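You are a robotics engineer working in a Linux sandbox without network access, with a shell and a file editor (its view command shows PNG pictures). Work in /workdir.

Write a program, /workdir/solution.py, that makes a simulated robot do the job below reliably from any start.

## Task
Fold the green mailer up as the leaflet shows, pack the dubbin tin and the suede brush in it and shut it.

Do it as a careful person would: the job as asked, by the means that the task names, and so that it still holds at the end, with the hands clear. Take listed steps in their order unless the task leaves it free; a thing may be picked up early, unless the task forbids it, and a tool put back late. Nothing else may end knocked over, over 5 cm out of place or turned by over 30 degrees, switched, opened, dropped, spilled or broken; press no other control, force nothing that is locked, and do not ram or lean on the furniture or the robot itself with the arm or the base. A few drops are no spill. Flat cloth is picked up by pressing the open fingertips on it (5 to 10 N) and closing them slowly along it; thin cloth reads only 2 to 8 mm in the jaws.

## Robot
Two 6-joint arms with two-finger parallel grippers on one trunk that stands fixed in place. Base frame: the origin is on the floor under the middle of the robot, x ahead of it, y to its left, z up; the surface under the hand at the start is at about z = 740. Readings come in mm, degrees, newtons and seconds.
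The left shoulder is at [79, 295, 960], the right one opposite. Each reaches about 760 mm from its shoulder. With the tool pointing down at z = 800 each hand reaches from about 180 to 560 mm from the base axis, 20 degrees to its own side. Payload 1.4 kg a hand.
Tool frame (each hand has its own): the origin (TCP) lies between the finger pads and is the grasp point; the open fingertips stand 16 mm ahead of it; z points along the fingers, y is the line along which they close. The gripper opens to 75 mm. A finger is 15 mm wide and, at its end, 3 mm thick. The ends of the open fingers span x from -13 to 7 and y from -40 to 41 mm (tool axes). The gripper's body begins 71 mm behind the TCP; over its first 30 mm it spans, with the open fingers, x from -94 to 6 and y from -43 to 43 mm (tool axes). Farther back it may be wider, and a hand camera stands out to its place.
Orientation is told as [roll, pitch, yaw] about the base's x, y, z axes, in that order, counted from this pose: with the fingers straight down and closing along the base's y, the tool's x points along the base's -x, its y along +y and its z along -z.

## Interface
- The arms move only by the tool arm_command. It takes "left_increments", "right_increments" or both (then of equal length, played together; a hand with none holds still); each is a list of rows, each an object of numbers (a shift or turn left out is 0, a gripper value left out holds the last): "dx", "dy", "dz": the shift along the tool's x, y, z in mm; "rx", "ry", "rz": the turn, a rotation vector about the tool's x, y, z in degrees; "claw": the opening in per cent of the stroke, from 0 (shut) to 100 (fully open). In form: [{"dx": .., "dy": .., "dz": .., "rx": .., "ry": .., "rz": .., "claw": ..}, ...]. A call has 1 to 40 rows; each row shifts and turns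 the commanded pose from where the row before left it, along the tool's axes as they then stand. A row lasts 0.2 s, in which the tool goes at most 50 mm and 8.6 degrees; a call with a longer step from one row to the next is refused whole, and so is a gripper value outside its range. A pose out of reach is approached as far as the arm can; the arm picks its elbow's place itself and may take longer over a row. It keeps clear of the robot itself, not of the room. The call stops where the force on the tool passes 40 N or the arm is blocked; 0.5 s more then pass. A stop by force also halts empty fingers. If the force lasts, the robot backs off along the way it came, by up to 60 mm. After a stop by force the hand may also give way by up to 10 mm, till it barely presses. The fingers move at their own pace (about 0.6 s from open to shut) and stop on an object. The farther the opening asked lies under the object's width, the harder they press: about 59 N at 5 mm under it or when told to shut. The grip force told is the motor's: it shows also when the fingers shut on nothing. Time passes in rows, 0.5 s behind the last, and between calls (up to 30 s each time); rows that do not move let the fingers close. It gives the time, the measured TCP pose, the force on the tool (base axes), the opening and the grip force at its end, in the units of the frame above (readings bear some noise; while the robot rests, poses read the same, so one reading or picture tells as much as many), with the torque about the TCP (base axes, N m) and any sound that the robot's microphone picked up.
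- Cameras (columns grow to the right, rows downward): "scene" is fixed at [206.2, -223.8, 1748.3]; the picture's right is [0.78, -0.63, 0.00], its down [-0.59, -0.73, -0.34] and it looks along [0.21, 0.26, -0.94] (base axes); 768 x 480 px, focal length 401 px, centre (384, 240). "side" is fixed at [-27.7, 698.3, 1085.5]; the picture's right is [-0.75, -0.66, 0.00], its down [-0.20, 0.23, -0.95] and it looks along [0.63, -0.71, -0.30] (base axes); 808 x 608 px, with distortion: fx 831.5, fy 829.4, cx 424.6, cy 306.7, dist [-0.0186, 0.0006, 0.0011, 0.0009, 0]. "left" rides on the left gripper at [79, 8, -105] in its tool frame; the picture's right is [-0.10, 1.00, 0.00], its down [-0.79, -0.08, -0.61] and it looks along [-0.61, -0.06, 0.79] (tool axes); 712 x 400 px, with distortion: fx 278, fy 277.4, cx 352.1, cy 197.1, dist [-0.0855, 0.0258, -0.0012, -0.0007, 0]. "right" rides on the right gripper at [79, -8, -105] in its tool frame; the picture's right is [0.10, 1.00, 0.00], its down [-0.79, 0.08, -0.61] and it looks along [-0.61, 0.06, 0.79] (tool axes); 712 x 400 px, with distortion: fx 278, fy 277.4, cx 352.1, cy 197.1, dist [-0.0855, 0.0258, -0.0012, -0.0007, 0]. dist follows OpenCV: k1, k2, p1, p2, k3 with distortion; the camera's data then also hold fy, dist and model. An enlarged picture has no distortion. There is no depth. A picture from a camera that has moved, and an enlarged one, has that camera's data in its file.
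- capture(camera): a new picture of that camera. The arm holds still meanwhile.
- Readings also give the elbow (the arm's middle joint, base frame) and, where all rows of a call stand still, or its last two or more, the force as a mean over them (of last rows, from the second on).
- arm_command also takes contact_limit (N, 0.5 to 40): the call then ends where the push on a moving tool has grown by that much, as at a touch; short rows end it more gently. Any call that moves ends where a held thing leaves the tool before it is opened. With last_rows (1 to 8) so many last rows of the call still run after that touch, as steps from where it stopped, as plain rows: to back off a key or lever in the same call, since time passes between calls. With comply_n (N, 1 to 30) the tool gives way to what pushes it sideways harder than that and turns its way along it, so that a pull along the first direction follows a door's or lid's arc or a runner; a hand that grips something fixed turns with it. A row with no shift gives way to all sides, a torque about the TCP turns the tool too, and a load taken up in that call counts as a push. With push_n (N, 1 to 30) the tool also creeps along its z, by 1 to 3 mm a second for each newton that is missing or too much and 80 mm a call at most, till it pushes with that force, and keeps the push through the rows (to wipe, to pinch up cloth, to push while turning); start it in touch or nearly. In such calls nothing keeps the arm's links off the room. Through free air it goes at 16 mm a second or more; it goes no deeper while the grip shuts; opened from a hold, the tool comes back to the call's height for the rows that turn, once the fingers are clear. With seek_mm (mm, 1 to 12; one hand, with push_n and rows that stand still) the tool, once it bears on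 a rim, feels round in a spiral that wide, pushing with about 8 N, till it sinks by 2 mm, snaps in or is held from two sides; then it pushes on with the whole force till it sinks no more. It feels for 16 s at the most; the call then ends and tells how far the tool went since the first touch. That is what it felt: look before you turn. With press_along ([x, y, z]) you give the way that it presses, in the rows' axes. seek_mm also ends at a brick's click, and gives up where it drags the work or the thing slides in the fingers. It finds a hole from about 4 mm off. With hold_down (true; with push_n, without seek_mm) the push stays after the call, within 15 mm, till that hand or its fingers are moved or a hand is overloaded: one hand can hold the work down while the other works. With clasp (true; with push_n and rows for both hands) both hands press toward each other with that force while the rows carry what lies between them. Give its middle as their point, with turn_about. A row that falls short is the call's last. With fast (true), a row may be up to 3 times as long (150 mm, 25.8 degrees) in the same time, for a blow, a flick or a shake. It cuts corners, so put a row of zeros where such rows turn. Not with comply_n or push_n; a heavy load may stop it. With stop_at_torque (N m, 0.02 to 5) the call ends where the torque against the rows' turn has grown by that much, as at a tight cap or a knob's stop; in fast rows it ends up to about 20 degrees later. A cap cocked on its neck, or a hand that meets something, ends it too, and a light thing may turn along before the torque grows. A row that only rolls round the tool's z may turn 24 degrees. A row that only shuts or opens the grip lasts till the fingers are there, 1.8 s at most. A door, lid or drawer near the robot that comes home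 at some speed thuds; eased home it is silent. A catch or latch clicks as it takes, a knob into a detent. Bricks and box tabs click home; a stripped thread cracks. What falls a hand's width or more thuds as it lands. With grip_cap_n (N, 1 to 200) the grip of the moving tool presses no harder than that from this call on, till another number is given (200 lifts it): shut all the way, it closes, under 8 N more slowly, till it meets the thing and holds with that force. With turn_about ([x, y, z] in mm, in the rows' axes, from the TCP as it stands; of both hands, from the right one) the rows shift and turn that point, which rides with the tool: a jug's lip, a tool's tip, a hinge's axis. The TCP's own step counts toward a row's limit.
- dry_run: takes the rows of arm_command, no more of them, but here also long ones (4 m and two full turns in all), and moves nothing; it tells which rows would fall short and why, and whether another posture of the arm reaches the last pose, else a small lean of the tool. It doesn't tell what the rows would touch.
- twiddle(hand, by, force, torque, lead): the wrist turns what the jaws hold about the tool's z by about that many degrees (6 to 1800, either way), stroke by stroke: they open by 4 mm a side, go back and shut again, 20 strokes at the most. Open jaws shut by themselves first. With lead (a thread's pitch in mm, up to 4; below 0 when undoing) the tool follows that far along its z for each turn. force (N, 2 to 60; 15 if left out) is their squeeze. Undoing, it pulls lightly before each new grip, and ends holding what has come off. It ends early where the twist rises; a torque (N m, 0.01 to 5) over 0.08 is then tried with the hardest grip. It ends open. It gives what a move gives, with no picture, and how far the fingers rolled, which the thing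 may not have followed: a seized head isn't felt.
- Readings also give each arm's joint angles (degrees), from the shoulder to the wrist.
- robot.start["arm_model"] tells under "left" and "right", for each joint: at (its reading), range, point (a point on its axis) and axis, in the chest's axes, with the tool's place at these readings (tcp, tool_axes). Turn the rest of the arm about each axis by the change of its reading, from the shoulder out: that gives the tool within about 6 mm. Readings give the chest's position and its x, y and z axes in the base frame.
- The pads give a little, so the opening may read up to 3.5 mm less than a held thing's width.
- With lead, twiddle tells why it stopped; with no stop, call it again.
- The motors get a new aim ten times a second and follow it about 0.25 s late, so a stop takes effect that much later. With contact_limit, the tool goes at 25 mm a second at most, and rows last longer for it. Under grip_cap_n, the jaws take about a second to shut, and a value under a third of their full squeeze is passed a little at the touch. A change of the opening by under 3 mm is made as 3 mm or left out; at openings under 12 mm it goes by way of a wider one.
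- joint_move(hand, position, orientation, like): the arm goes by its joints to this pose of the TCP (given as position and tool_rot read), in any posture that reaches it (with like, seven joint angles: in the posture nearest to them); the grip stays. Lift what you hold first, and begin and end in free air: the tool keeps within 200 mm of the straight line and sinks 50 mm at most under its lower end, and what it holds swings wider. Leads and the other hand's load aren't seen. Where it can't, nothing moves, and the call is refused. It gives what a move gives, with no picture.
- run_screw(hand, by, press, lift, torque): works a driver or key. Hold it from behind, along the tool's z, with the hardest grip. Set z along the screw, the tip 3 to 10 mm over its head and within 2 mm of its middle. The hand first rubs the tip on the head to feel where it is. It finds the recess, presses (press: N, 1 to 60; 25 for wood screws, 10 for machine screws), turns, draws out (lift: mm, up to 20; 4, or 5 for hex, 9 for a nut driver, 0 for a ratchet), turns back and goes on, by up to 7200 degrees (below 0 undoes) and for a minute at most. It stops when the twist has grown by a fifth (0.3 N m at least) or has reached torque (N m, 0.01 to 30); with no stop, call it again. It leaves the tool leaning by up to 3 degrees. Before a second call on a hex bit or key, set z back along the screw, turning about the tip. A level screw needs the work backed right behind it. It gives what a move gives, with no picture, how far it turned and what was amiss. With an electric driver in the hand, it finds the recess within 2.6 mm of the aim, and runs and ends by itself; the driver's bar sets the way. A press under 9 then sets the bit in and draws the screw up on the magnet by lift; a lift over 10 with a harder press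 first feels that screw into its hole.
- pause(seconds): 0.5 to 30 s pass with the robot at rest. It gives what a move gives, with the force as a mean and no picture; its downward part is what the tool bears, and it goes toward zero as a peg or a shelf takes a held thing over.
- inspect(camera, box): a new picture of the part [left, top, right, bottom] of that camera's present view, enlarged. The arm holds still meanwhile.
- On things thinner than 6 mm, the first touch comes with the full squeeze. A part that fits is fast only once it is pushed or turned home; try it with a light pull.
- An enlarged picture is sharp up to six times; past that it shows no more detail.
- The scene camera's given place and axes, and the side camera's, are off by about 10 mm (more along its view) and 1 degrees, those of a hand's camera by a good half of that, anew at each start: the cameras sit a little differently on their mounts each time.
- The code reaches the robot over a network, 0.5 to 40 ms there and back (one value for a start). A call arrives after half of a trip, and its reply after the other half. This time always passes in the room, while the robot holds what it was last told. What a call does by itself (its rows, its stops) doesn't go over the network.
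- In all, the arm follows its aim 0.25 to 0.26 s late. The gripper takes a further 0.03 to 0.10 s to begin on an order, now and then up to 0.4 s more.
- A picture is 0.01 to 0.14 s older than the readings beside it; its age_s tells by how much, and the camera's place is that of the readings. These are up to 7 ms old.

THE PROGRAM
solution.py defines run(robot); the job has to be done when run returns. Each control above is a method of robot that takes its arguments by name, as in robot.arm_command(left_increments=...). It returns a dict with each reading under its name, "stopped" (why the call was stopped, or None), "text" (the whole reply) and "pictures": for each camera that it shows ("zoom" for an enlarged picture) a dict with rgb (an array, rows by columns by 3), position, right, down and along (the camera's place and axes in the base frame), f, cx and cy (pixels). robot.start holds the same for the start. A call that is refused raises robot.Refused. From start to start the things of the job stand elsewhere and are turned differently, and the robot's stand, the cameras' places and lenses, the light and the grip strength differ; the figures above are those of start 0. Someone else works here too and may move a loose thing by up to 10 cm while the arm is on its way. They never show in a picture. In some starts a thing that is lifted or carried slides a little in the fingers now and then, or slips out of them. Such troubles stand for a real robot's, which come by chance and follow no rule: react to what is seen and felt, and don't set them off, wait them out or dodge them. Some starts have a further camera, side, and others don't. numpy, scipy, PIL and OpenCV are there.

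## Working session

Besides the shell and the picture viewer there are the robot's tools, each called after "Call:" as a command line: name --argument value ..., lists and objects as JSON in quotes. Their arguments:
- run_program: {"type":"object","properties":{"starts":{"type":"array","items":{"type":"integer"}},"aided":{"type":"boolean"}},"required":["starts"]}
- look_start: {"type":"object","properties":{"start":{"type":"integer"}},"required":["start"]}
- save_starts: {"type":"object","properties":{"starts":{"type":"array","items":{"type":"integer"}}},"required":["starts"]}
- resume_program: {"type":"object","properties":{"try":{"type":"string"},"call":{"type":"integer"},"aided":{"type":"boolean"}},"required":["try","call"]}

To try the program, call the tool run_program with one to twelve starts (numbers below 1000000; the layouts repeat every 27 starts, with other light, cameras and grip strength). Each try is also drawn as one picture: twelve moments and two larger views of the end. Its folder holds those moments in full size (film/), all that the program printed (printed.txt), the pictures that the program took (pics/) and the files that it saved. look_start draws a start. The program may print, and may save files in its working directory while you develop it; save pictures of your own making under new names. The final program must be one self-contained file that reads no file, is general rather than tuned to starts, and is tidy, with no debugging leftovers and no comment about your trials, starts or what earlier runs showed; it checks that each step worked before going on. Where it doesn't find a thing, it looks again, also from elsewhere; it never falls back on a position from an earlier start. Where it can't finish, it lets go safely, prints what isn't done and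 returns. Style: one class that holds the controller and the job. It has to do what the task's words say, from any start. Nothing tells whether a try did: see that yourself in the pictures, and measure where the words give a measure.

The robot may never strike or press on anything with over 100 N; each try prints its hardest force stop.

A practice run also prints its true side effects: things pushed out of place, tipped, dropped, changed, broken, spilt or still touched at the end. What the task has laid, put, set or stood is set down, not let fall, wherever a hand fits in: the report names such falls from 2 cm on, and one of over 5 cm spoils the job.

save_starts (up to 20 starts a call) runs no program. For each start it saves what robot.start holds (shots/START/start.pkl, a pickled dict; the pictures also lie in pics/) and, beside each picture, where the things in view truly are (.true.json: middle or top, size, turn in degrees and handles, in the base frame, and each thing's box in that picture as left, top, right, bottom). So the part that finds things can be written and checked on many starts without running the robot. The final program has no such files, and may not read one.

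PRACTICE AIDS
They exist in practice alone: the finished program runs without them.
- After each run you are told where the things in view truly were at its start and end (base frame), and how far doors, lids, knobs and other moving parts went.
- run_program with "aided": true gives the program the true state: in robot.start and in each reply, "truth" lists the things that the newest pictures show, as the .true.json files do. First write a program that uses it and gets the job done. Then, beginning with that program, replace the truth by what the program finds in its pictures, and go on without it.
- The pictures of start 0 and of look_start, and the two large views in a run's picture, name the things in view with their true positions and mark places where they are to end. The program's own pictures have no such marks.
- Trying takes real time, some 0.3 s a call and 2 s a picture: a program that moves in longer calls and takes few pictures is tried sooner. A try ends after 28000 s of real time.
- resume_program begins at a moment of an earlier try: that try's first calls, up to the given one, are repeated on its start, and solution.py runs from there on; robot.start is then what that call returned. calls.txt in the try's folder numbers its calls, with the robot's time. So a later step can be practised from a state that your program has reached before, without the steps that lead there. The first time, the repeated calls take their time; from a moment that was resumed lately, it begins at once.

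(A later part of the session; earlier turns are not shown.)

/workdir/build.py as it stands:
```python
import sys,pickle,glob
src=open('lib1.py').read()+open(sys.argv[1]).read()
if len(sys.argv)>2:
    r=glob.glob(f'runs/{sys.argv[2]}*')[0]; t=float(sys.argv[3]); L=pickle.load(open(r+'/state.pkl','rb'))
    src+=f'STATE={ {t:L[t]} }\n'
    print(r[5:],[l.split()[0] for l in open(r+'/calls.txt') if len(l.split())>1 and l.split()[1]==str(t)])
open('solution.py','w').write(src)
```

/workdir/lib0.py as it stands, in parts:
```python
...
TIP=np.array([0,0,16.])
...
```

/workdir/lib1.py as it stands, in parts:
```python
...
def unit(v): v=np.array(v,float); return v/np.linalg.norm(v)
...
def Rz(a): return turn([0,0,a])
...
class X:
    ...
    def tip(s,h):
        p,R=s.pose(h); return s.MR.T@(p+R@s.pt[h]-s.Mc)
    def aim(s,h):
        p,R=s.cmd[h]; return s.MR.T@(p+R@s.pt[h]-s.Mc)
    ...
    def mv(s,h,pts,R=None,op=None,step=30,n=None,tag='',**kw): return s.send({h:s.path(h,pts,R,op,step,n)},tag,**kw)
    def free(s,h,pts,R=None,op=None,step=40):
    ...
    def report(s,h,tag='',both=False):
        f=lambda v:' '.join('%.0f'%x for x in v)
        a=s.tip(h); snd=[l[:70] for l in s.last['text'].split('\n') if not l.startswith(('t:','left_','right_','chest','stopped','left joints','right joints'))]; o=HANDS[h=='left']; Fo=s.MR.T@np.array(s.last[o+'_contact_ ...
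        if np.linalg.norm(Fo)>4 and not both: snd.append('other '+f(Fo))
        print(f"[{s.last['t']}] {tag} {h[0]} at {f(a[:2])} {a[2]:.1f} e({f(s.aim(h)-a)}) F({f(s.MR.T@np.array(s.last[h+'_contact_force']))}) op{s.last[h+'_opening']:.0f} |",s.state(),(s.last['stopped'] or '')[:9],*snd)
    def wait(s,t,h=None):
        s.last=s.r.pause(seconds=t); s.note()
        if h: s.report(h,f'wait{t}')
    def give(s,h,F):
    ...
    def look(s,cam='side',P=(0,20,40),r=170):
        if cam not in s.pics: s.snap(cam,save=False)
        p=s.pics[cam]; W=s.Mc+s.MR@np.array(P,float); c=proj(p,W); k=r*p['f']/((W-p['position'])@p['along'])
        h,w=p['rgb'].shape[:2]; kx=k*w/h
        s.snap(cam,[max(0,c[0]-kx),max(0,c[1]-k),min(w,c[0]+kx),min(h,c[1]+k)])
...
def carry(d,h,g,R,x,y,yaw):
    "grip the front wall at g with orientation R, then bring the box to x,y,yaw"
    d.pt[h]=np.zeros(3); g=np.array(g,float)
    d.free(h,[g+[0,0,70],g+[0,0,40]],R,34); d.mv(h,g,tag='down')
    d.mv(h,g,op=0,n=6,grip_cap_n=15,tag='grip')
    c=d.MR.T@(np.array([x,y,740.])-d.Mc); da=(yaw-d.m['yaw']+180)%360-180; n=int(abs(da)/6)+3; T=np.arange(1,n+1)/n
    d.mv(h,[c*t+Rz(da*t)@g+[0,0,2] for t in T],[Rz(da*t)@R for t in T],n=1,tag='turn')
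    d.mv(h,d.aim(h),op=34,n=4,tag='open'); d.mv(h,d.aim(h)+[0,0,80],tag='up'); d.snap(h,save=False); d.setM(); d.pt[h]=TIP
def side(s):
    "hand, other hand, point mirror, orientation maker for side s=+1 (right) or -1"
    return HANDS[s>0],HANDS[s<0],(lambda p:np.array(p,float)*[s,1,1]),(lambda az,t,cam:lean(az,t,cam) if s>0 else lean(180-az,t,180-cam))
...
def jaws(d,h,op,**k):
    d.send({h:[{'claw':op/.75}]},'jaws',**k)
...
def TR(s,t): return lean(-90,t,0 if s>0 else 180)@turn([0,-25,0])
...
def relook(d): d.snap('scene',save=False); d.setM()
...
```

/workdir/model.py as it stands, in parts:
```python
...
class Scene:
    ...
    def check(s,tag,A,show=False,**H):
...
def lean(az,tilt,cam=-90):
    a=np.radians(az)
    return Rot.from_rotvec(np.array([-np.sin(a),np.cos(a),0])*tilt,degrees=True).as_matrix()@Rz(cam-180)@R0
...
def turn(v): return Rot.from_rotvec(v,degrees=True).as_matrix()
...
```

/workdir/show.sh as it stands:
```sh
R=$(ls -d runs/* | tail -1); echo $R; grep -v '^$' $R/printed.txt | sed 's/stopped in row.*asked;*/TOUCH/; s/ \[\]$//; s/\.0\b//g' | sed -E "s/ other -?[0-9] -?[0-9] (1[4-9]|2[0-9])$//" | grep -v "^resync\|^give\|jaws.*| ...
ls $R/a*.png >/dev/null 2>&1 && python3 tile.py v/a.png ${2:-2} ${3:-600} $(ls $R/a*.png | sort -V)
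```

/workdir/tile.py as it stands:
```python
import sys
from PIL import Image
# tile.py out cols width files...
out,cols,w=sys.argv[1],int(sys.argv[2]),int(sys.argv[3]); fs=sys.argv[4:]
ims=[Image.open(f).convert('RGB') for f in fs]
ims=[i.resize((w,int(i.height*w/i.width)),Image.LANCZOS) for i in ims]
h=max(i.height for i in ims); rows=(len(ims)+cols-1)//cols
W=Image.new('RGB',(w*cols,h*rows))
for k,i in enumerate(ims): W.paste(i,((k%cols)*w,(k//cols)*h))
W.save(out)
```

View /workdir/v/a.png

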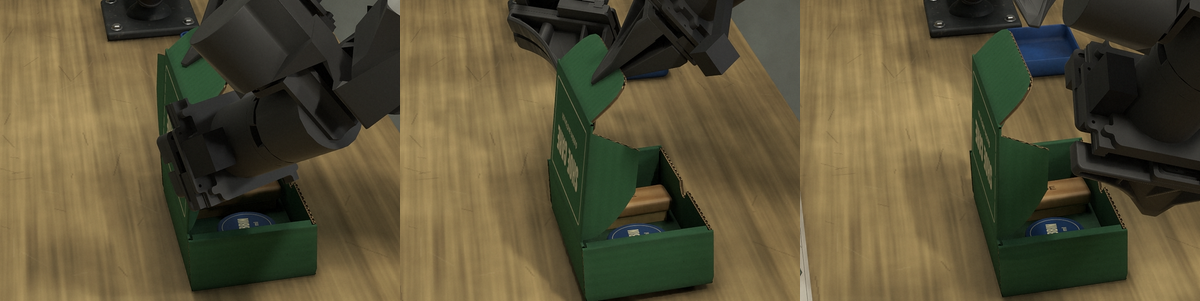

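```bash
cd /workdir
cat > m2.py <<'EOF'
from model import *
A=dict(F=89,B=89,lid=-2,tuck=0,lfe=90,rfe=90,lbe=90,rbe=90,LO=90,LT=80,LI=99,RO=90,RT=80,RI=99,lw=90,rw=90)
def ridge(th): return np.array([0,53.5-103.5*np.cos(np.radians(th)),50.6+103.5*np.sin(np.radians(th))])
def tuckpt(th,t,r,out=0):
    a=np.radians(th-t); return ridge(th)+r*np.array([0,-np.cos(a),np.sin(a)])+out*np.array([0,np.sin(a),np.cos(a)])
for yaw in (0,-20):
  S=Scene(430,0,yaw); print('YAW',yaw)
  back=((0,58,36),lean(90,42,270),50)
  back=((0,58,36),lean(90,42,90),50)
  for th,t in((90,0),(90,50),(95,95),(100,120)):
    S.check(f'grip {th} {t}',dict(A,lid=90-th,tuck=t),th==95,left=back,right=(tuckpt(th,t,12),lean(-90,90-th+t,180)@turn([0,-20,0]),3))
  for th,t in((30,100),(15,108)):
    S.check(f'push {th} {t}',dict(A,lid=90-th,tuck=t),th==30,left=back,right=(tuckpt(th,t,20,4),lean(-90,50,180),0))
EOF
python3 m2.py
```

```text
YAW 0
grip 90 0
  l q=[ 22  37 105  18  52 -61]  low=59cam body/tuck:0 f+0/lid:0 f-0/lid:0 f+0/B:1 f-0/B:1 body/lid:2 plug/tuck:4 f+3/tuck:11 f-3/tuck:11
  r q=[ 45  53  41  72 104  44]  low=190upper f+0/tuck:0 f-1/tuck:4 f+0/lid:12 f-0/lid:13
  LR [(0, 'body', 'f+0'), (0, 'body', 'f-0')]
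grip 90 50
  l q=[ 22  37 105  18  52 -61]  low=59cam body/tuck:0 f+0/lid:0 f-0/lid:0 f+0/B:1 f-0/B:1 body/lid:2 f+3/tuck:8 f-3/tuck:8
  r q=[ 30  25 109  -2  63  51]  low=175body f+0/tuck:0 f-1/tuck:2 f+0/lid:13 f-0/lid:13
  LR [(1, 'body', 'f+0'), (1, 'body', 'f-0')]
grip 95 95
  l q=[ 22  37 105  18  52 -61]  low=59cam body/lid:0 body/tuck:0 f+0/lid:0 f-0/lid:0 f+0/B:1 f-0/B:1 f+3/tuck:2 f-3/tuck:2 motor/tuck:11 motor/lid:12 plug/lid:12 plug/tuck:12
  r q=[ 25  50 123 -83  45  90]  low=113body f+1/tuck:0 f-1/tuck:0 f-0/lid:12 f+0/lid:13
  LR [(0, 'body', 'f+0'), (0, 'body', 'f-0')]
grip 100 120
  l q=[ 22  37 105  18  52 -61]  low=59cam body/lid:0 body/tuck:0 f+0/lid:0 f+2/tuck:0 f-0/lid:0 f-2/tuck:0 f+0/B:1 f-0/B:1 motor/lid:8 motor/tuck:8 plug/tuck:10 plug/lid:11
  r q=[ 28  72 116 -88  52 113] UNREACH 140 low=15wp f+1/tuck:0 f-1/tuck:0 f-0/lid:10 f+0/lid:12
  LR [(0, 'body', 'f+0'), (0, 'body', 'f-0')]
push 30 100
  l q=[ 22  37 105  18  52 -61]  low=59cam f+0/B:1 f-0/B:1 f+0/lid:3 f-0/lid:3
  r q=[15 43 95 25 42 23]  low=102body f+0/tuck:6 f-0/tuck:6
  LR []
push 15 108
  l q=[ 22  37 105  18  52 -61]  low=59cam f+0/B:1 f-0/B:1 f+0/lid:3 f-0/lid:3
  r q=[15 46 96 20 42 23]  low=75body f+0/tuck:5 f-0/tuck:6 f-0/F:10 f+0/F:12
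  LR []
YAW -20
grip 90 0
  l q=[ 21  51  80  49  48 -89]  low=59cam body/tuck:0 f+0/lid:0 f-0/lid:0 body/lid:1 f+0/B:1 f-0/B:1 plug/tuck:4 f+3/tuck:11 f-3/tuck:11
  r q=[ 44  70  20  88 108  63] UNREACH 74 low=186upper f+0/tuck:0 f-1/tuck:4 f+0/lid:12 f-0/lid:13
  LR [(0, 'body', 'f+0'), (0, 'body', 'f-0')]
grip 90 50
  l q=[ 21  51  80  49  48 -89]  low=59cam f+0/lid:0 f-0/lid:0 body/lid:1 body/tuck:1 f+0/B:1 f-0/B:1 f+3/tuck:8 f-3/tuck:8
  r q=[ 34  21 117 -10  82  68]  low=175body f+0/tuck:0 f-1/tuck:2 f+0/lid:13 f-0/lid:13
  LR [(1, 'body', 'f+0'), (1, 'body', 'f-0')]
grip 95 95
  l q=[ 21  51  80  49  48 -89]  low=59cam body/lid:0 body/tuck:0 f+0/lid:0 f-0/lid:0 f+0/B:1 f-0/B:1 f+3/tuck:2 f-3/tuck:2 motor/tuck:11 motor/lid:12 plug/lid:12 plug/tuck:12
  r q=[ 31  48 131 -88  71  90] UNREACH 5 low=113body f+1/tuck:0 f-1/tuck:0 f-0/lid:12 f+0/lid:13
  LR [(0, 'body', 'f+0'), (0, 'body', 'f-0')]
grip 100 120
  l q=[ 21  51  80  49  48 -89]  low=59cam body/lid:0 body/tuck:0 f+0/lid:0 f+2/tuck:0 f-0/lid:0 f-2/tuck:0 f+0/B:1 f-0/B:1 motor/lid:8 motor/tuck:8 plug/tuck:10 plug/lid:12
  r q=[ 33  69 129 -88  75 102] UNREACH 184 low=28wp f+1/tuck:0 f-1/tuck:0 f-0/lid:10 f+0/lid:12
  LR [(0, 'body', 'f+0'), (0, 'body', 'f-0')]
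push 30 100
  l q=[ 21  51  80  49  48 -89]  low=59cam f+0/B:1 f-0/B:1 f+0/lid:3 f-0/lid:3
  r q=[ 18  30 122  -8  53  50]  low=102body f+0/tuck:6 f-0/tuck:6
  LR []
push 15 108
  l q=[ 21  51  80  49  48 -89]  low=59cam f+0/B:1 f-0/B:1 f+0/lid:3 f-0/lid:3
  r q=[ 17  35 123 -13  52  50]  low=75body f+0/tuck:5 f-0/tuck:6 f-0/F:10 f+0/F:12
  LR []
```

View /workdir/v/m.png

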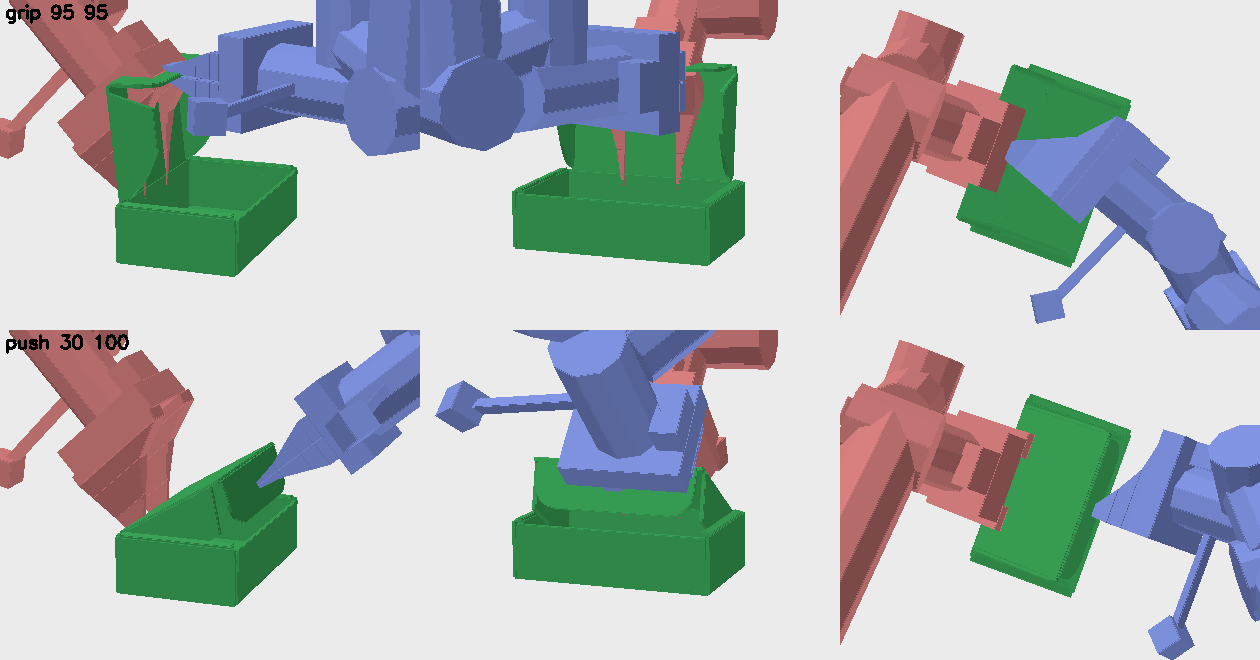

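```bash
cd /workdir && cat >> lib1.py <<'EOF'
def griplid(d,s,th):
    h,o,P,L=side(s); d.pt[h]=TIP; jaws(d,h,60); g=ridge(th); R=TR(s,10); up=unit(ridge(82)-ridge(82)*[1,0,0]-[0,53.5,50.6])
    d.free(h,[P([150,-20,200]),g+P([25,-8,58])],R)
    d.mv(h,[g+P([4,-3,10]),ridge(84)-up*16],step=10,tag='over'); d.mv(h,ridge(82)-up*16,op=0,n=6,grip_cap_n=50,tag='grip')
def droplid(d,s):
    h,o,P,L=side(s); jaws(d,h,44); d.mv(h,d.aim(h)+P([32,-10,72]),tag='up'); d.free(h,[P([150,-20,200]),P([200,-20,150])],L(-32,40,-90))
def wing(d,s):
    h,o,P,L=side(s); d.pt[h]=TIP; jaws(d,h,0); dy=np.array([0,-9,0])
    d.free(h,[P([170,95,115]),P([104,82,116])],L(-32,58,-122))
    for p in ((104,45,115),(100,26,115),(86,20,115),(62,26,115),(46,42,115)): d.mv(h,P(p)+dy,step=10,tag='w')
    d.wait(6,h); d.mv(h,[P([70,8,115]),P([120,0,118]),P([190,-20,130])],step=20,tag='rel')
def backstop(d,s):
    h,o,P,L=side(s); d.pt[h]=TIP; jaws(d,h,0)
    d.free(h,[P([190,60,120]),P([150,100,70]),P([5,85,36])],L(30,58,-60)); d.mv(h,P([0,60,36]),step=8,tag='stop')
def bendtuck(d,s):
    h,o,P,L=side(s); jaws(d,h,16); d.mv(h,tuckpt(84,0,13),tag='rise'); d.mv(h,d.aim(h),op=0,n=6,grip_cap_n=40,tag='grip')
    for t in (30,50,70,85):
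        th=84+t/8; d.mv(h,tuckpt(th,t,13),TR(s,90-th+t),step=10,tag=f'bend{t}')
    d.wait(6,h); d.mv(h,tuckpt(84,48,13),TR(s,54),tag='back'); jaws(d,h,36); d.mv(h,d.aim(h)-(d.MR.T@d.cmd[h][1])[:,2]*55,tag='off')
EOF
cat > e5.py <<'EOF'
def go(d):
    relook(d); griplid(d,-1,94); relook(d); wing(d,1); droplid(d,-1); relook(d); griplid(d,1,90-d.A['lid']); relook(d); wing(d,-1); relook(d); backstop(d,-1); d.look('side',(0,30,100),130)
    bendtuck(d,1); d.look('side',(0,30,100),130)
EOF
python3 build.py e5.py 055 550.4
```

```text
055_start1 ['350']
```

Call:
resume_program --try "055_start1" --call 350 --aided true

```text
start 1: the program ran to its end; ended at 653 s after 61 calls; force stops 0; side effects: care box left dust is still touched; care box left roll is still touched; picture: runs/059_start1/film.png
truly, at the start (base frame, mm): green mailer middle [440.0, 87.0, 741.0], turned -177.0 degrees; dubbin tin middle [496.0, 318.0, 750.0], turned -97.0 degrees; green mailer inside top [440.0, 83.0, 743.0], turned -177.0 degrees; suede brush middle [582.0, -161.0, 752.0], turned -90.0 degrees; boot stud middle [458.0, -550.0, 870.0], turned -90.0 degrees; scrap tray middle [410.0, -415.0, 752.0], turned -90.0 degrees; worn stud middle [502.0, -550.0, 866.0], turned -90.0 degrees; green mailer tuck flap middle [453.0, -140.0, 741.0], turned to -0.0 degrees (shut 90.0, open 0.0); green mailer right lid wing middle [355.0, -74.0, 741.0], turned to 0.0 degrees (shut 90.0, open 0.0); green mailer right front ear middle [328.0, 157.0, 741.0], turned to -0.0 degrees (shut 90.0, open 0.0); green mailer lid middle [449.0, -67.0, 741.0], turned to -0.0 degrees (shut 90.0, open 0.0)
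truly, at the end (base frame, mm): green mailer middle [439.0, -92.0, 741.0], turned -93.0 degrees; dubbin tin middle [436.0, -53.0, 753.0], turned -100.0 degrees; green mailer inside top [443.0, -92.0, 743.0], turned -93.0 degrees; suede brush middle [439.0, -132.0, 755.0], turned -172.0 degrees; green mailer left back ear middle [474.0, -8.0, 765.0], turned to 89.4 degrees (shut 90.0, open 0.0); green mailer left wall top middle [443.0, -7.0, 791.0], turned to 83.4 degrees (shut 90.0, open 0.0); green mailer left lid wing middle [480.0, -23.0, 843.0], turned to 111.5 degrees (shut 90.0, open 0.0); green mailer left outer wall middle [443.0, -4.0, 766.0], turned to 89.4 degrees (shut 90.0, open 0.0); green mailer left inner wall middle [443.0, -11.0, 767.0], turned to 95.7 degrees (shut 90.0, open 0.0); green mailer tuck flap middle [476.0, -94.0, 907.0], turned to 49.4 degrees (shut 90.0, open 0.0); green mailer left front ear middle [413.0, -6.0, 765.0], turned to 89.4 degrees (shut 90.0, open 0.0); green mailer back wall middle [493.0, -95.0, 766.0], turned to 88.5 degrees (shut 90.0, open 0.0); green mailer lid middle [493.0, -95.0, 842.0], turned to 2.7 degrees (shut 90.0, open 0.0); green mailer front wall middle [386.0, -90.0, 766.0], turned to 89.5 degrees (shut 90.0, open 0.0); green mailer right inner wall middle [435.0, -173.0, 768.0], turned to 98.8 degrees (shut 90.0, open 0.0); green mailer right wall top middle [435.0, -177.0, 791.0], turned to 80.2 degrees (shut 90.0, open 0.0)
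truly, parts that move: green mailer tuck flap turns from 90 (shut) to 0 (open) degrees: -0 at the start, -7.1 to 86.5 on the way, 49.4 at the end; green mailer right lid wing turns from 90 (shut) to 0 (open) degrees: 0 at the start, -1.5 to 40.2 on the way, 16.7 at the end; green mailer right front ear turns from 90 (shut) to 0 (open) degrees: -0 at the start, -0 to 89.5 on the way, 89.5 at the end; green mailer lid turns from 90 (shut) to 0 (open) degrees: -0 at the start, -4 to 11.2 on the way, 2.7 at the end; green mailer left lid wing turns from 90 (shut) to 0 (open) degrees: -0.8 at the start, -0.8 to 159.7 on the way, 111.5 at the end; green mailer left wall top turns from 90 (shut) to 0 (open) degrees: 80.5 at the start, 80.5 to 83.4 on the way, 83.4 at the end; green mailer right wall top turns from 90 (shut) to 0 (open) degrees: 80.1 at the start, 80.1 to 80.2 on the way, 80.2 at the end; green mailer left front ear turns from 90 (shut) to 0 (open) degrees: 89.5 at the start, 89.4 to 89.5 on the way, 89.4 at the end
```

```bash
cd /workdir && sh show.sh 200 2 500
```

```text
runs/059_start1
[551.1] jaws l at -189 -31 139.8 e(0 -0 -0) F(0 0 -1) op60 | lid=-4 tuck=-7 lfe=90 rfe=90 LO=90 LT=80 LI=99 RO=90 RT=80 RI=99 lw=-1 rw=-2 M=(432,-8,741,-91,0) 
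[559.6] over l at -5 36 132.4 e(5 9 5) F(2 4 0) op60 | lid=2 B=90 F=89 
[561.7] grip l at -4 35 132.9 e(4 6 4) F(2 4 -0) op2 | lid=11 tuck=-2 M=(433,-8,742,-93,0) 
[571.5] w r at 105 42 114.7 e(-1 -6 0) F(0 3 -2) op0 | lid=10 rw=10 M=(427,-9,742,-94,0) 
[572.5] w r at 102 27 112.8 e(-2 -10 2) F(2 4 -3) op0 | rw=28 M=(424,-9,741,-95,0) 
[573.4] w r at 91 27 116.3 e(-5 -16 -1) F(3 5 0) op0 | tuck=-3 rw=40 M=(424,-9,742,-95,0) 
[574.5] w r at 71 36 118.6 e(-9 -19 -4) F(9 1 3) op0 | lid=9 rw=32 B=91 M=(422,-3,742,-94,0)  other -5 -2 3
[575.6] w r at 51 48 119.6 e(-5 -15 -5) F(5 0 2) op0 | rw=31 M=(423,0,741,-94,0) 
[582.1] wait6 r at 50 48 119.7 e(-4 -15 -5) F(5 0 1) op0 | M=(423,1,741,-94,0) 
[584.5] rel r at 189 -11 131.3 e(1 -9 -1) F(-1 2 -1) op0 | lid=8 rw=17 M=(423,-7,743,-94,1) 
[585.4] jaws l at -5 32 135.1 e(3 8 2) F(-2 -2 -1) op44 | lid=4 tuck=-6 M=(423,-7,741,-94,0) 
[586.5] up l at -34 29 205.4 e(0 1 4) F(0 -0 -1) op44 |  
[603.1] over r at 5 46 136.7 e(-5 -1 1) F(-0 -0 1) op59 |  
[605.3] grip r at 4 45 135.2 e(-4 -4 2) F(3 -1 2) op2 | lid=9 tuck=-2 LI=98 F=90 M=(431,-9,742,-91,0) 
[612.3] w l at -109 42 116.6 e(5 -6 -2) F(0 4 -2) op0 | lw=17 M=(430,-8,741,-90,0)  other 0 -1 6
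[613.2] w l at -106 26 117.6 e(6 -9 -3) F(-3 4 -2) op0 | tuck=-3 lw=38 M=(429,-7,741,-90,0) 
[614.2] w l at -91 14 116 e(5 -3 -1) F(-3 3 -1) op0 | lw=76 
[615.3] w l at -66 14 117.2 e(4 3 -2) F(-2 -3 1) op0 | tuck=-2 lw=119 M=(430,-7,741,-90,0) 
[616.4] w l at -48 31 120.2 e(2 2 -5) F(-2 -4 0) op0 | lid=10 lw=159 M=(437,-11,742,-92,0)  other 0 1 4
[622.9] wait6 l at -48 31 120.5 e(2 2 -6) F(-2 -3 0) op0 | lw=160 M=(438,-10,742,-92,0)  other 1 3 3
[625.3] rel l at -193 -16 132.3 e(3 -4 -2) F(1 0 -1) op0 | lw=94 
[633.9] stop l at -22 50 53.4 e(22 10 -17) F(-31 0 21) op0 | lid=11 lfe=89 LO=89 LT=82 LI=97 lw=138 M=(434,-56,747,-96,4)  other 17 -3 16
[635.2] jaws r at 6 31 135.3 e(-7 -5 2) F(0 1 1) op16 | tuck=-6 LT=83 LI=96 lw=108 M=(422,-75,741,-106,0)  other -5 1 9
[636.2] rise r at 4 49 166.2 e(-4 -8 0) F(2 -4 0) op16 | lid=3 lw=98  other -4 -1 10
[638.3] grip r at 5 45 165.5 e(-5 -4 1) F(1 -0 3) op2 | lid=6 tuck=4 lw=103 B=90 M=(437,-90,742,-94,0)  other -2 -0 9
[639.6] bend30 r at 5 46 164 e(-5 -4 1) F(1 -1 7) op2 | lid=2 tuck=28 lw=108 M=(439,-91,742,-93,0)  other -4 -1 9
[640.7] bend50 r at 4 50 162.6 e(-4 -6 -0) F(1 -2 5) op2 | lid=1 tuck=50 lfe=90 LO=90 B=88 M=(440,-91,743,-92,1)  other -3 -1 9
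[642] bend70 r at 4 53 159.8 e(-4 -6 -1) F(2 -1 4) op2 | lid=-2 tuck=71 lfe=89 LO=89 lw=109  other -2 1 9
[642.9] bend85 r at 5 56 157.1 e(-5 -7 -1) F(2 -0 3) op2 | lid=-4 tuck=86 lfe=90 LO=90  other -4 -1 9
[649.4] wait6 r at 5 55 157.6 e(-5 -6 -2) F(2 -1 3) op2 | lfe=89 LO=89 M=(440,-92,744,-92,1)  other -3 -1 9
[650.7] back r at 4 41 163.7 e(-4 -9 -3) F(0 1 0) op2 | lid=6 tuck=52 lw=112  other -3 1 7
[651.6] jaws r at 4 36 158.4 e(-4 -4 3) F(0 -1 -1) op36 | lid=3 tuck=49 M=(439,-92,741,-93,0)  other -1 -1 8
[652.6] off r at 20 -2 189 e(3 -6 2) F(-1 1 1) op36 |   other -2 1 8
END lid=3 tuck=49 lfe=89 rfe=90 LO=89 LT=83 LI=96 RO=90 RT=80 RI=99 lw=112 rw=17 B=88 F=90 M=(439,-92,741,-93,0)
```

View /workdir/v/a.png

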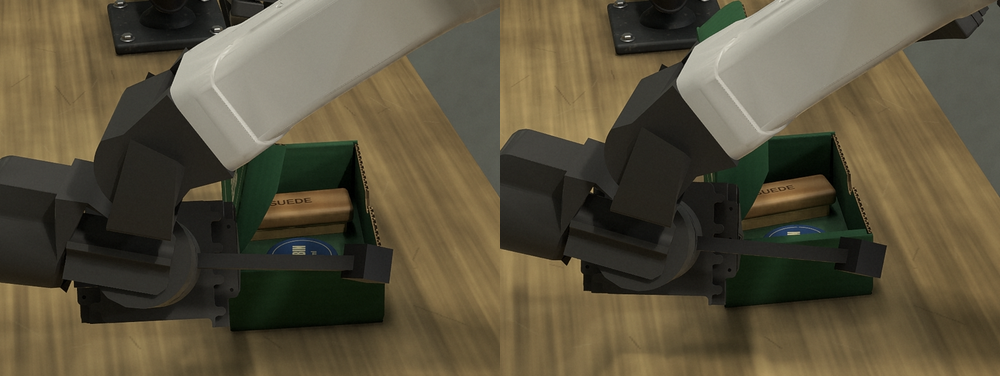

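```bash
cd /workdir && grep -v '^$' runs/059_start1/printed.txt | grep -n "resync\|reach" | cut -c1-250; python3 - <<'EOF'
import pickle,numpy as np
from model import *
p,last,tr=pickle.load(open('runs/059_start1/a0.pkl','rb'))
print(last['left_position'],last['left_tool_rot'],last['left_joint angles'])
S=Scene(432,-8,-91); A=dict(F=89,B=89,lid=8,tuck=0,lfe=90,rfe=90,lbe=90,rbe=90,LO=90,LT=80,LI=99,RO=90,RT=80,RI=99,lw=90,rw=90)
for az,t,cam in((150,58,240),(160,58,250),(150,58,60),(160,60,160),(145,50,325),(140,55,140)):
  for p in((0,85,36),(0,60,36),(-30,60,36)):
    S.check(f'{az} {t} {cam} {p}',A,False,left=(p,lean(az,t,cam),0))
EOF
```

```text
2:resync left [2.4 4.7 4.4] [ 0.5  1.2 -1.2]
6:resync right [ 0.7 -3.9 -3.8] [-0.4 -1.  -0.2]
16:resync left [ -4.4 -11.3   1.6] [ 1.4 -0.4  0.9]
18:resync right [-3.9 -0.3  6.1] [-1.2  0.7  0.3]
22:resync left [ 6.3  1.2 -5.7] [-0.2 -1.1 -0.2]
[491.0, 23.7, 801.5] [-59.4, 3.8, -8.1] [15.8, 71.9, 0.0, 51.8, 47.1, 31.0, 15.1]
150 58 240 (0, 85, 36)
  l q=[ 19 117  20  88  34 -19] UNREACH 297 low=-171wy 
150 58 240 (0, 60, 36)
  l q=[ 20 113  20  88  34 -18] UNREACH 247 low=-141wy f-0/B:4 f+0/B:5 f-0/lid:8 f+0/lid:11
150 58 240 (-30, 60, 36)
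  l q=[ 17 112  20  88  35 -23] UNREACH 230 low=-134wy f+0/B:4 f-0/B:4 f-0/lid:6 f+0/lid:9
160 58 250 (0, 85, 36)
  l q=[ 18 110  20  88  32  -3] UNREACH 235 low=-118wy 
160 58 250 (0, 60, 36)
  l q=[ 19 104  20  88  32  -3] UNREACH 170 low=-66wy f-0/B:3 f+0/B:4 f-0/lid:5 f+0/lid:8
160 58 250 (-30, 60, 36)
  l q=[ 16 103  20  88  32  -8] UNREACH 147 low=-55wy f+0/B:3 f-0/B:3 f-0/lid:4 f+0/lid:6
150 58 60 (0, 85, 36)
  l q=[ 17  95  20  88  34 118] UNREACH 102 low=21wy body/lw:0 f+2/lid:0 f+2/lw:0 f-2/B:0 f-2/LO:0 f-2/LT:0 f-2/lid:0 f-2/lw:0 body/lid:1 f-2/lbe:2 f-2/LI:3 f+1/B:12 f+2/LT:13 f+2/LI:14
150 58 60 (0, 60, 36)
  l q=[ 18  77  45  78  34 118] UNREACH 103 low=42body body/lid:0 body/lw:0 f+0/B:0 f+1/lid:0 f+2/lw:0 f-0/B:0 f-1/lid:0 f-2/LI:0 f-2/LT:0 f-2/lw:0 f-2/LO:2 f-2/lbe:5 body/LO:7 body/LT:8 body/B:9 body/lbe:10 motor/lw:10 motor/lid:11 body/LI:12 f+2/LT:14
150 58 60 (-30, 60, 36)
  l q=[ 14  77  46  82  36 118] UNREACH 88 low=42body f+0/B:0 f+0/lid:0 f+1/lw:0 f-0/B:0 f-1/LI:0 f-1/LO:0 f-1/LT:0 f-1/lbe:0 f-1/lid:0 f-1/lw:0 f+1/LI:4 f+1/LT:4 f+1/LO:8 body/lw:9 body/lid:10 f+1/lbe:10
160 60 160 (0, 85, 36)
  l q=[ 20  89  20  82  30 -92] UNREACH 56 low=11cam body/tuck:11 body/lid:13
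160 60 160 (0, 60, 36)
  l q=[ 21  72  47  62  30 -90]  low=11cam body/lid:0 body/tuck:0 f-0/B:2 f-0/lid:2 body/lw:3 f-3/tuck:3 f+0/B:5 f+0/lid:6 motor/lid:9 motor/lw:9 f-3/lw:10 plug/lid:14 plug/tuck:14
160 60 160 (-30, 60, 36)
  l q=[ 18  71  49  66  30 -97]  low=11cam body/lid:0 body/lw:0 body/tuck:0 f-0/B:2 f-2/lid:2 f-3/tuck:2 f+0/B:5 f-1/lw:5 f+0/lid:6 f-1/LT:10 f-2/LO:10 f-1/LI:11 f-1/lbe:11 plug/tuck:14
145 50 325 (0, 85, 36)
  l q=[ 17 114  20  88  44  64] UNREACH 252 low=-153wy 
145 50 325 (0, 60, 36)
  l q=[ 18 110  20  88  43  65] UNREACH 195 low=-115wy f+0/B:4 f-0/B:6 f+0/lid:7 body/lid:8 body/lw:11 f-0/lid:11
145 50 325 (-30, 60, 36)
  l q=[ 15 109  20  88  44  61] UNREACH 179 low=-107wy f+0/B:3 f-0/B:5 f+0/lid:6 f-0/lid:10
140 55 140 (0, 85, 36)
  l q=[  22  109   20   88   39 -118] UNREACH 253 low=-107wy wp/LO:6 wp/LT:7 wp/base:7 fore/LO:9 wp/lbe:9 wp/B:10 fore/lbe:11 fore/B:12 wp/LI:12 fore/LT:13
140 55 140 (0, 60, 36)
  l q=[  23  104   20   88   39 -118] UNREACH 195 low=-66wy body/lid:0 body/tuck:0 wp/B:2 f-0/B:3 f-0/lid:3 wp/LO:3 wp/lbe:4 f+0/B:5 f-3/tuck:5 wp/LT:5 f+0/lid:6 wp/LI:7 wp/lid:8 wp/lw:8 fore/LO:13 fore/lw:14
140 55 140 (-30, 60, 36)
  l q=[  20  103   20   88   40 -118] UNREACH 177 low=-53wy body/lid:0 body/tuck:0 f-0/B:2 body/lw:3 f-0/lid:3 f-3/tuck:3 f+0/B:4 f+0/lid:6
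```

```bash
cd /workdir
cat >> lib1.py <<'EOF'
def steer(d,h,pts,R=None,ref=None,tol=3,lim=22,tries=3,tag='steer',step=10):
    "follow pts, making up for the give of the arm"
    off=d.aim(h)-d.tip(h); r0=d.tip(ref) if ref else 0
    for i,p in enumerate(pts):
        for k in range(tries):
            goal=np.array(p,float)+((d.tip(ref)-r0)*[1,1,0] if ref else 0); q=d.quiet; d.quiet=True
            d.mv(h,goal+off,R[i] if isinstance(R,list) else R,step=step); d.quiet=q
            e=np.array(p,float)+((d.tip(ref)-r0)*[1,1,0] if ref else 0)-d.tip(h)
            z=(d.MR.T@d.cmd[h][1])[:,2]; off=off+.9*e; a=np.clip(off@z,-5,5); off=off-z*(off@z); off=off*min(1,lim/np.linalg.norm(off))+z*a
            if np.linalg.norm(e)<tol: break
        d.report(h,f'{tag}{k}')
def griplid(d,s,th):
    h,o,P,L=side(s); d.pt[h]=TIP; jaws(d,h,60); g=ridge(th); R=TR(s,10); up=unit(ridge(84)-[0,53.5,50.6])
    d.free(h,[P([150,-20,200]),g+P([25,-8,58])],R)
    d.mv(h,[g+P([4,-3,10]),ridge(86)-up*16],step=10,tag='over'); steer(d,h,[ridge(85)-up*16],tol=2)
    d.mv(h,d.aim(h),op=0,n=6,grip_cap_n=50,tag='grip'); d.mv(h,d.aim(h)+d.give(h,[0,0,-5]),n=2,tag='press')
def wing(d,s):
    h,o,P,L=side(s); d.pt[h]=TIP; jaws(d,h,0); y=53.5-64*np.sin(np.radians(d.A['lid']+d.A['B']-90))
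    d.free(h,[P([170,95,115]),P([106,82,116])],L(-32,58,-122))
    W=lambda a,r:P([76.8+r*np.cos(np.radians(a))+4*np.sin(np.radians(a)),y-r*np.sin(np.radians(a))+4*np.cos(np.radians(a)),115])
    steer(d,h,[W(a,27) for a in (20,50,80,110,140,155)],ref=o,tag='w',tries=2)
    d.wait(6,h); d.mv(h,[P([70,8,115]),P([120,0,118]),P([190,-20,130])],step=20,tag='rel')
EOF
cat > e5.py <<'EOF'
def go(d):
    relook(d); griplid(d,-1,94); relook(d); wing(d,1); droplid(d,-1); relook(d); griplid(d,1,90-d.A['lid']); relook(d); wing(d,-1); droplid(d,1); relook(d)
    carry(d,'right',[20,-53.5,40],lean(-90,12,0),430,0,-10); d.look('side',(0,30,100),130)
EOF
python3 build.py e5.py 055 550.4
cat > m2.py <<'EOF'
from model import *
A=dict(F=89,B=89,lid=4,tuck=0,lfe=90,rfe=90,lbe=90,rbe=90,LO=90,LT=80,LI=99,RO=90,RT=80,RI=99,lw=90,rw=90)
def ridge(th): return np.array([0,53.5-103.5*np.cos(np.radians(th)),50.6+103.5*np.sin(np.radians(th))])
def tuckpt(th,t,r,out=0):
    a=np.radians(th-t); return ridge(th)+r*np.array([0,-np.cos(a),np.sin(a)])+out*np.array([0,np.sin(a),np.cos(a)])
for yaw in (-90,-10):
  S=Scene(430,0,yaw)
  for cam in (0,180): S.check(f'carry {yaw} {cam}',A,False,right=((20,-53.5,24),lean(-90,12,cam),34))
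for yaw in (0,-10,-25):
  S=Scene(430,0,yaw); print('YAW',yaw)
  back=((0,58,36),lean(100,60,10),0)
  for th,t in((86,0),(102,100)):
    S.check(f'grip {th} {t}',dict(A,lid=90-th,tuck=t),False,left=back,right=(tuckpt(th,t,12),lean(-90,90-th+t+(t==0)*6,180)@turn([0,-20,0]),3))
EOF
python3 m2.py | cut -c1-170
```

```text
055_start1 ['350']
carry -90 0
  r q=[ 49  44  92  36  99 -41]  low=90body f-0/F:13
carry -90 180
  r q=[ 40  33 112  26  98 118] UNREACH 31 low=90body f+0/F:13
carry -10 0
  r q=[  33   38  103   31   81 -118] UNREACH 50 low=90body f-0/F:13
carry -10 180
  r q=[25 51 78 43 80 36]  low=90body f+0/F:13
YAW 0
grip 86 0
  l q=[  18   39  136  -34   40 -118] UNREACH 43 low=38body f+0/B:4 f-0/B:5 f+0/lid:11
  r q=[42 40 65 54 96 42]  low=196upper f+0/tuck:0 f-0/tuck:5 f+0/lid:13 f-0/lid:13
  LR []
grip 102 100
  l q=[  18   39  136  -34   40 -118] UNREACH 43 low=38body f+0/B:4 f-0/B:5 f+0/lid:11
  r q=[ 27  49 122 -78  47  88]  low=114body f+1/tuck:0 f-1/tuck:0 f-0/lid:11 f+0/lid:12
  LR [(54, 'body', 'f-0'), (58, 'body', 'f+0')]
YAW -10
grip 86 0
  l q=[  15   41  125  -10   33 -118] UNREACH 93 low=38body f+0/B:4 f-0/B:5 f+0/lid:11
  r q=[ 42  42  62  56 100  52]  low=195upper f+0/tuck:0 f-0/tuck:5 f+0/lid:13 f-0/lid:13
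  LR []
grip 102 100
  l q=[  15   41  125  -10   33 -118] UNREACH 93 low=38body f+0/B:4 f-0/B:5 f+0/lid:11
  r q=[ 29  47 126 -81  59  88]  low=114body f+1/tuck:0 f-1/tuck:0 f-0/lid:11 f+0/lid:12
  LR [(54, 'body', 'f-0'), (58, 'body', 'f+0')]
YAW -25
grip 86 0
  l q=[ 11  53 100  34  30 118] UNREACH 147 low=38body f+0/B:4 f-0/B:5 f+0/lid:11
  r q=[ 42  45  56  62 105  67]  low=194upper f+0/tuck:0 f-0/tuck:5 f+0/lid:13 f-0/lid:13
  LR []
grip 102 100
  l q=[ 11  53 100  34  30 118] UNREACH 147 low=38body f+0/B:4 f-0/B:5 f+0/lid:11
  r q=[ 33  46 131 -85  78  89]  low=114body f+1/tuck:0 f-1/tuck:0 f-0/lid:11 f+0/lid:12
  LR [(54, 'body', 'f-0'), (58, 'body', 'f+0')]
```

```bash
cd /workdir && cat > m2.py <<'EOF'
from model import *
A=dict(F=89,B=89,lid=4,tuck=0,lfe=90,rfe=90,lbe=90,rbe=90,LO=90,LT=80,LI=99,RO=90,RT=80,RI=99,lw=90,rw=90)
def ridge(th): return np.array([0,53.5-103.5*np.cos(np.radians(th)),50.6+103.5*np.sin(np.radians(th))])
def tuckpt(th,t,r,out=0):
    a=np.radians(th-t); return ridge(th)+r*np.array([0,-np.cos(a),np.sin(a)])+out*np.array([0,np.sin(a),np.cos(a)])
def TR(s,t): return lean(-90,t,0 if s>0 else 180)@turn([0,-25,0])
for yaw in (-45,0):
  Scene(430,0,yaw).check(f'carry {yaw}',A,False,left=(ridge(85)-[0,0,16],TR(-1,10),3))
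for yaw in (0,-10):
  S=Scene(440,0,yaw); print('YAW',yaw)
  back=((0,58,36),lean(95,60,185),0)
  for th,t in((86,0),(102,104)):
    S.check(f'grip {th} {t}',dict(A,lid=90-th,tuck=t),False,left=back,right=(tuckpt(th,t,12),lean(-90,90-th+t+(t==0)*6,180)@turn([0,-20,0]),3))
EOF
python3 m2.py | cut -c1-170
cat >> lib1.py <<'EOF'
def swing(d,h,x,y,yaw):
    c=d.MR.T@(np.array([x,y,740.])-d.Mc); da=(yaw-d.m['yaw']+180)%360-180; n=int(abs(da)/6)+3; T=np.arange(1,n+1)/n
    g=d.tip(h)+[0,0,1]; R=d.MR.T@d.cmd[h][1]; d.mv(h,[c*t+Rz(da*t)@g for t in T],[Rz(da*t)@R for t in T],n=1,tag='turn'); relook(d)
def backstop(d):
    h='left'; d.pt[h]=TIP; jaws(d,h,0)
    d.free(h,[[-80,160,170],[0,130,70],[0,85,36]],lean(95,60,185)); d.mv(h,[0,58,36],step=8,tag='stop')
def TT(t): return lean(-90,t,180)@turn([0,-20,0])
def bendtuck(d,th):
    h='right'; d.pt[h]=TIP; jaws(d,h,50); d.free(h,[[0,-120,220],tuckpt(th,0,62)],TT(10)); d.mv(h,tuckpt(th,0,13),step=10); steer(d,h,[tuckpt(th,0,13)],tol=2)
    d.mv(h,d.aim(h),op=0,n=6,grip_cap_n=40,tag='grip')
    for t in (30,55,80,104):
        a=th+(102-th)*t/104; d.mv(h,tuckpt(a,t,13),TT(90-a+t),step=10,tag=f'bend{t}')
    d.wait(6,h); d.mv(h,tuckpt(88,62,13),TT(64),tag='back'); jaws(d,h,30); d.mv(h,d.aim(h)-(d.MR.T@d.cmd[h][1])[:,2]*55,tag='off')
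EOF
cat > e5.py <<'EOF'
def go(d):
    relook(d); griplid(d,1,94); relook(d); wing(d,-1); droplid(d,1); relook(d); griplid(d,-1,90-d.A['lid']); relook(d); wing(d,1); relook(d); d.free('right',[230,-120,150]); swing(d,'left',440,0,0)
    jaws(d,'left',44); d.mv('left',d.aim('left')+[-32,-6,72],tag='up'); relook(d); backstop(d); bendtuck(d,90-d.A['lid']); d.look('scene',(0,0,70),160)
EOF
python3 build.py e5.py 055 550.4
```

```text
carry -45
  l q=[ 37  33  84  37  96 -12]  low=196body f+0/lid:0 f+0/tuck:0 f-0/lid:5 f-0/tuck:8 body/tuck:9
carry 0
  l q=[ 41  36  78  53 113  36]  low=196body f+0/lid:0 f+0/tuck:0 f-0/lid:5 f-0/tuck:8 body/tuck:9
YAW 0
grip 86 0
  l q=[ 11  51 103   0  34  30]  low=38body f-0/B:4 f+0/B:6 f-0/lid:13
  r q=[41 42 61 55 96 42]  low=195upper f+0/tuck:0 f-0/tuck:5 f+0/lid:13 f-0/lid:13
  LR []
grip 102 104
  l q=[ 11  51 103   0  34  30]  low=38body f-0/B:4 f+0/B:6 f-0/lid:13
  r q=[ 26  54 118 -85  46  92]  low=106wp f+1/tuck:0 f-1/tuck:0 f-0/lid:11 f+0/lid:12
  LR [(54, 'body', 'f-0'), (58, 'body', 'f+0')]
YAW -10
grip 86 0
  l q=[11 59 84 27 31 12]  low=38body f-0/B:4 f+0/B:6 f-0/lid:13
  r q=[41 44 58 58 99 51]  low=195upper f+0/tuck:0 f-0/tuck:5 f+0/lid:13 f-0/lid:13
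  LR []
grip 102 104
  l q=[11 59 84 27 31 12]  low=38body f-0/B:4 f+0/B:6 f-0/lid:13
  r q=[ 28  52 123 -87  58  92]  low=106body f+1/tuck:0 f-1/tuck:0 f-0/lid:11 f+0/lid:12
  LR [(54, 'body', 'f-0'), (58, 'body', 'f+0')]
055_start1 ['350']
```

Call:
resume_program --try "055_start1" --call 350 --aided true

```text
start 1: the program ran to its end; ended at 683 s after 90 calls; force stops 0; side effects: none; picture: runs/060_start1/film.png
truly, at the start (base frame, mm): green mailer middle [440.0, 87.0, 741.0], turned -177.0 degrees; dubbin tin middle [496.0, 318.0, 750.0], turned -97.0 degrees; green mailer inside top [440.0, 83.0, 743.0], turned -177.0 degrees; suede brush middle [582.0, -161.0, 752.0], turned -90.0 degrees; boot stud middle [458.0, -550.0, 870.0], turned -90.0 degrees; scrap tray middle [410.0, -415.0, 752.0], turned -90.0 degrees; worn stud middle [502.0, -550.0, 866.0], turned -90.0 degrees; green mailer tuck flap middle [453.0, -140.0, 741.0], turned to -0.0 degrees (shut 90.0, open 0.0); green mailer right lid wing middle [355.0, -74.0, 741.0], turned to 0.0 degrees (shut 90.0, open 0.0); green mailer right front ear middle [328.0, 157.0, 741.0], turned to -0.0 degrees (shut 90.0, open 0.0); green mailer lid middle [449.0, -67.0, 741.0], turned to -0.0 degrees (shut 90.0, open 0.0)
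truly, at the end (base frame, mm): green mailer middle [448.0, 11.0, 741.0], turned -2.0 degrees; dubbin tin middle [412.0, 37.0, 753.0], turned -8.0 degrees; green mailer inside top [448.0, 15.0, 743.0], turned -2.0 degrees; suede brush middle [482.0, 13.0, 755.0], turned -91.0 degrees; green mailer back wall middle [449.0, 64.0, 766.0], turned to 89.9 degrees (shut 90.0, open 0.0); green mailer tuck flap middle [449.0, 38.0, 904.0], turned to 56.0 degrees (shut 90.0, open 0.0); green mailer lid middle [449.0, 60.0, 842.0], turned to 4.2 degrees (shut 90.0, open 0.0); green mailer left inner wall middle [366.0, 13.0, 768.0], turned to 98.5 degrees (shut 90.0, open 0.0); green mailer left lid wing middle [371.0, 45.0, 842.0], turned to 89.2 degrees (shut 90.0, open 0.0); green mailer left wall top middle [362.0, 13.0, 791.0], turned to 80.6 degrees (shut 90.0, open 0.0); green mailer left outer wall middle [359.0, 13.0, 766.0], turned to 89.5 degrees (shut 90.0, open 0.0); green mailer right inner wall middle [529.0, 8.0, 768.0], turned to 98.8 degrees (shut 90.0, open 0.0); green mailer right lid wing middle [528.0, 41.0, 842.0], turned to 81.4 degrees (shut 90.0, open 0.0); green mailer right wall top middle [533.0, 8.0, 791.0], turned to 80.3 degrees (shut 90.0, open 0.0); green mailer right outer wall middle [536.0, 8.0, 766.0], turned to 89.5 degrees (shut 90.0, open 0.0); green mailer front wall middle [446.0, -43.0, 766.0], turned to 89.5 degrees (shut 90.0, open 0.0)
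truly, parts that move: green mailer tuck flap turns from 90 (shut) to 0 (open) degrees: -0 at the start, -8.2 to 97.2 on the way, 56 at the end; green mailer right lid wing turns from 90 (shut) to 0 (open) degrees: 0 at the start, -1.5 to 139.7 on the way, 81.4 at the end; green mailer right front ear turns from 90 (shut) to 0 (open) degrees: -0 at the start, -0 to 89.5 on the way, 89.5 at the end; green mailer lid turns from 90 (shut) to 0 (open) degrees: -0 at the start, -4 to 12.4 on the way, 4.2 at the end; green mailer left lid wing turns from 90 (shut) to 0 (open) degrees: -0.8 at the start, -0.8 to 152.3 on the way, 89.2 at the end; green mailer left wall top turns from 90 (shut) to 0 (open) degrees: 80.5 at the start, 80.5 to 80.6 on the way, 80.6 at the end; green mailer right wall top turns from 90 (shut) to 0 (open) degrees: 80.1 at the start, 80.1 to 80.3 on the way, 80.3 at the end; green mailer left front ear turns from 90 (shut) to 0 (open) degrees: 89.5 at the start, 89.5 to 89.5 on the way, 89.5 at the end
```

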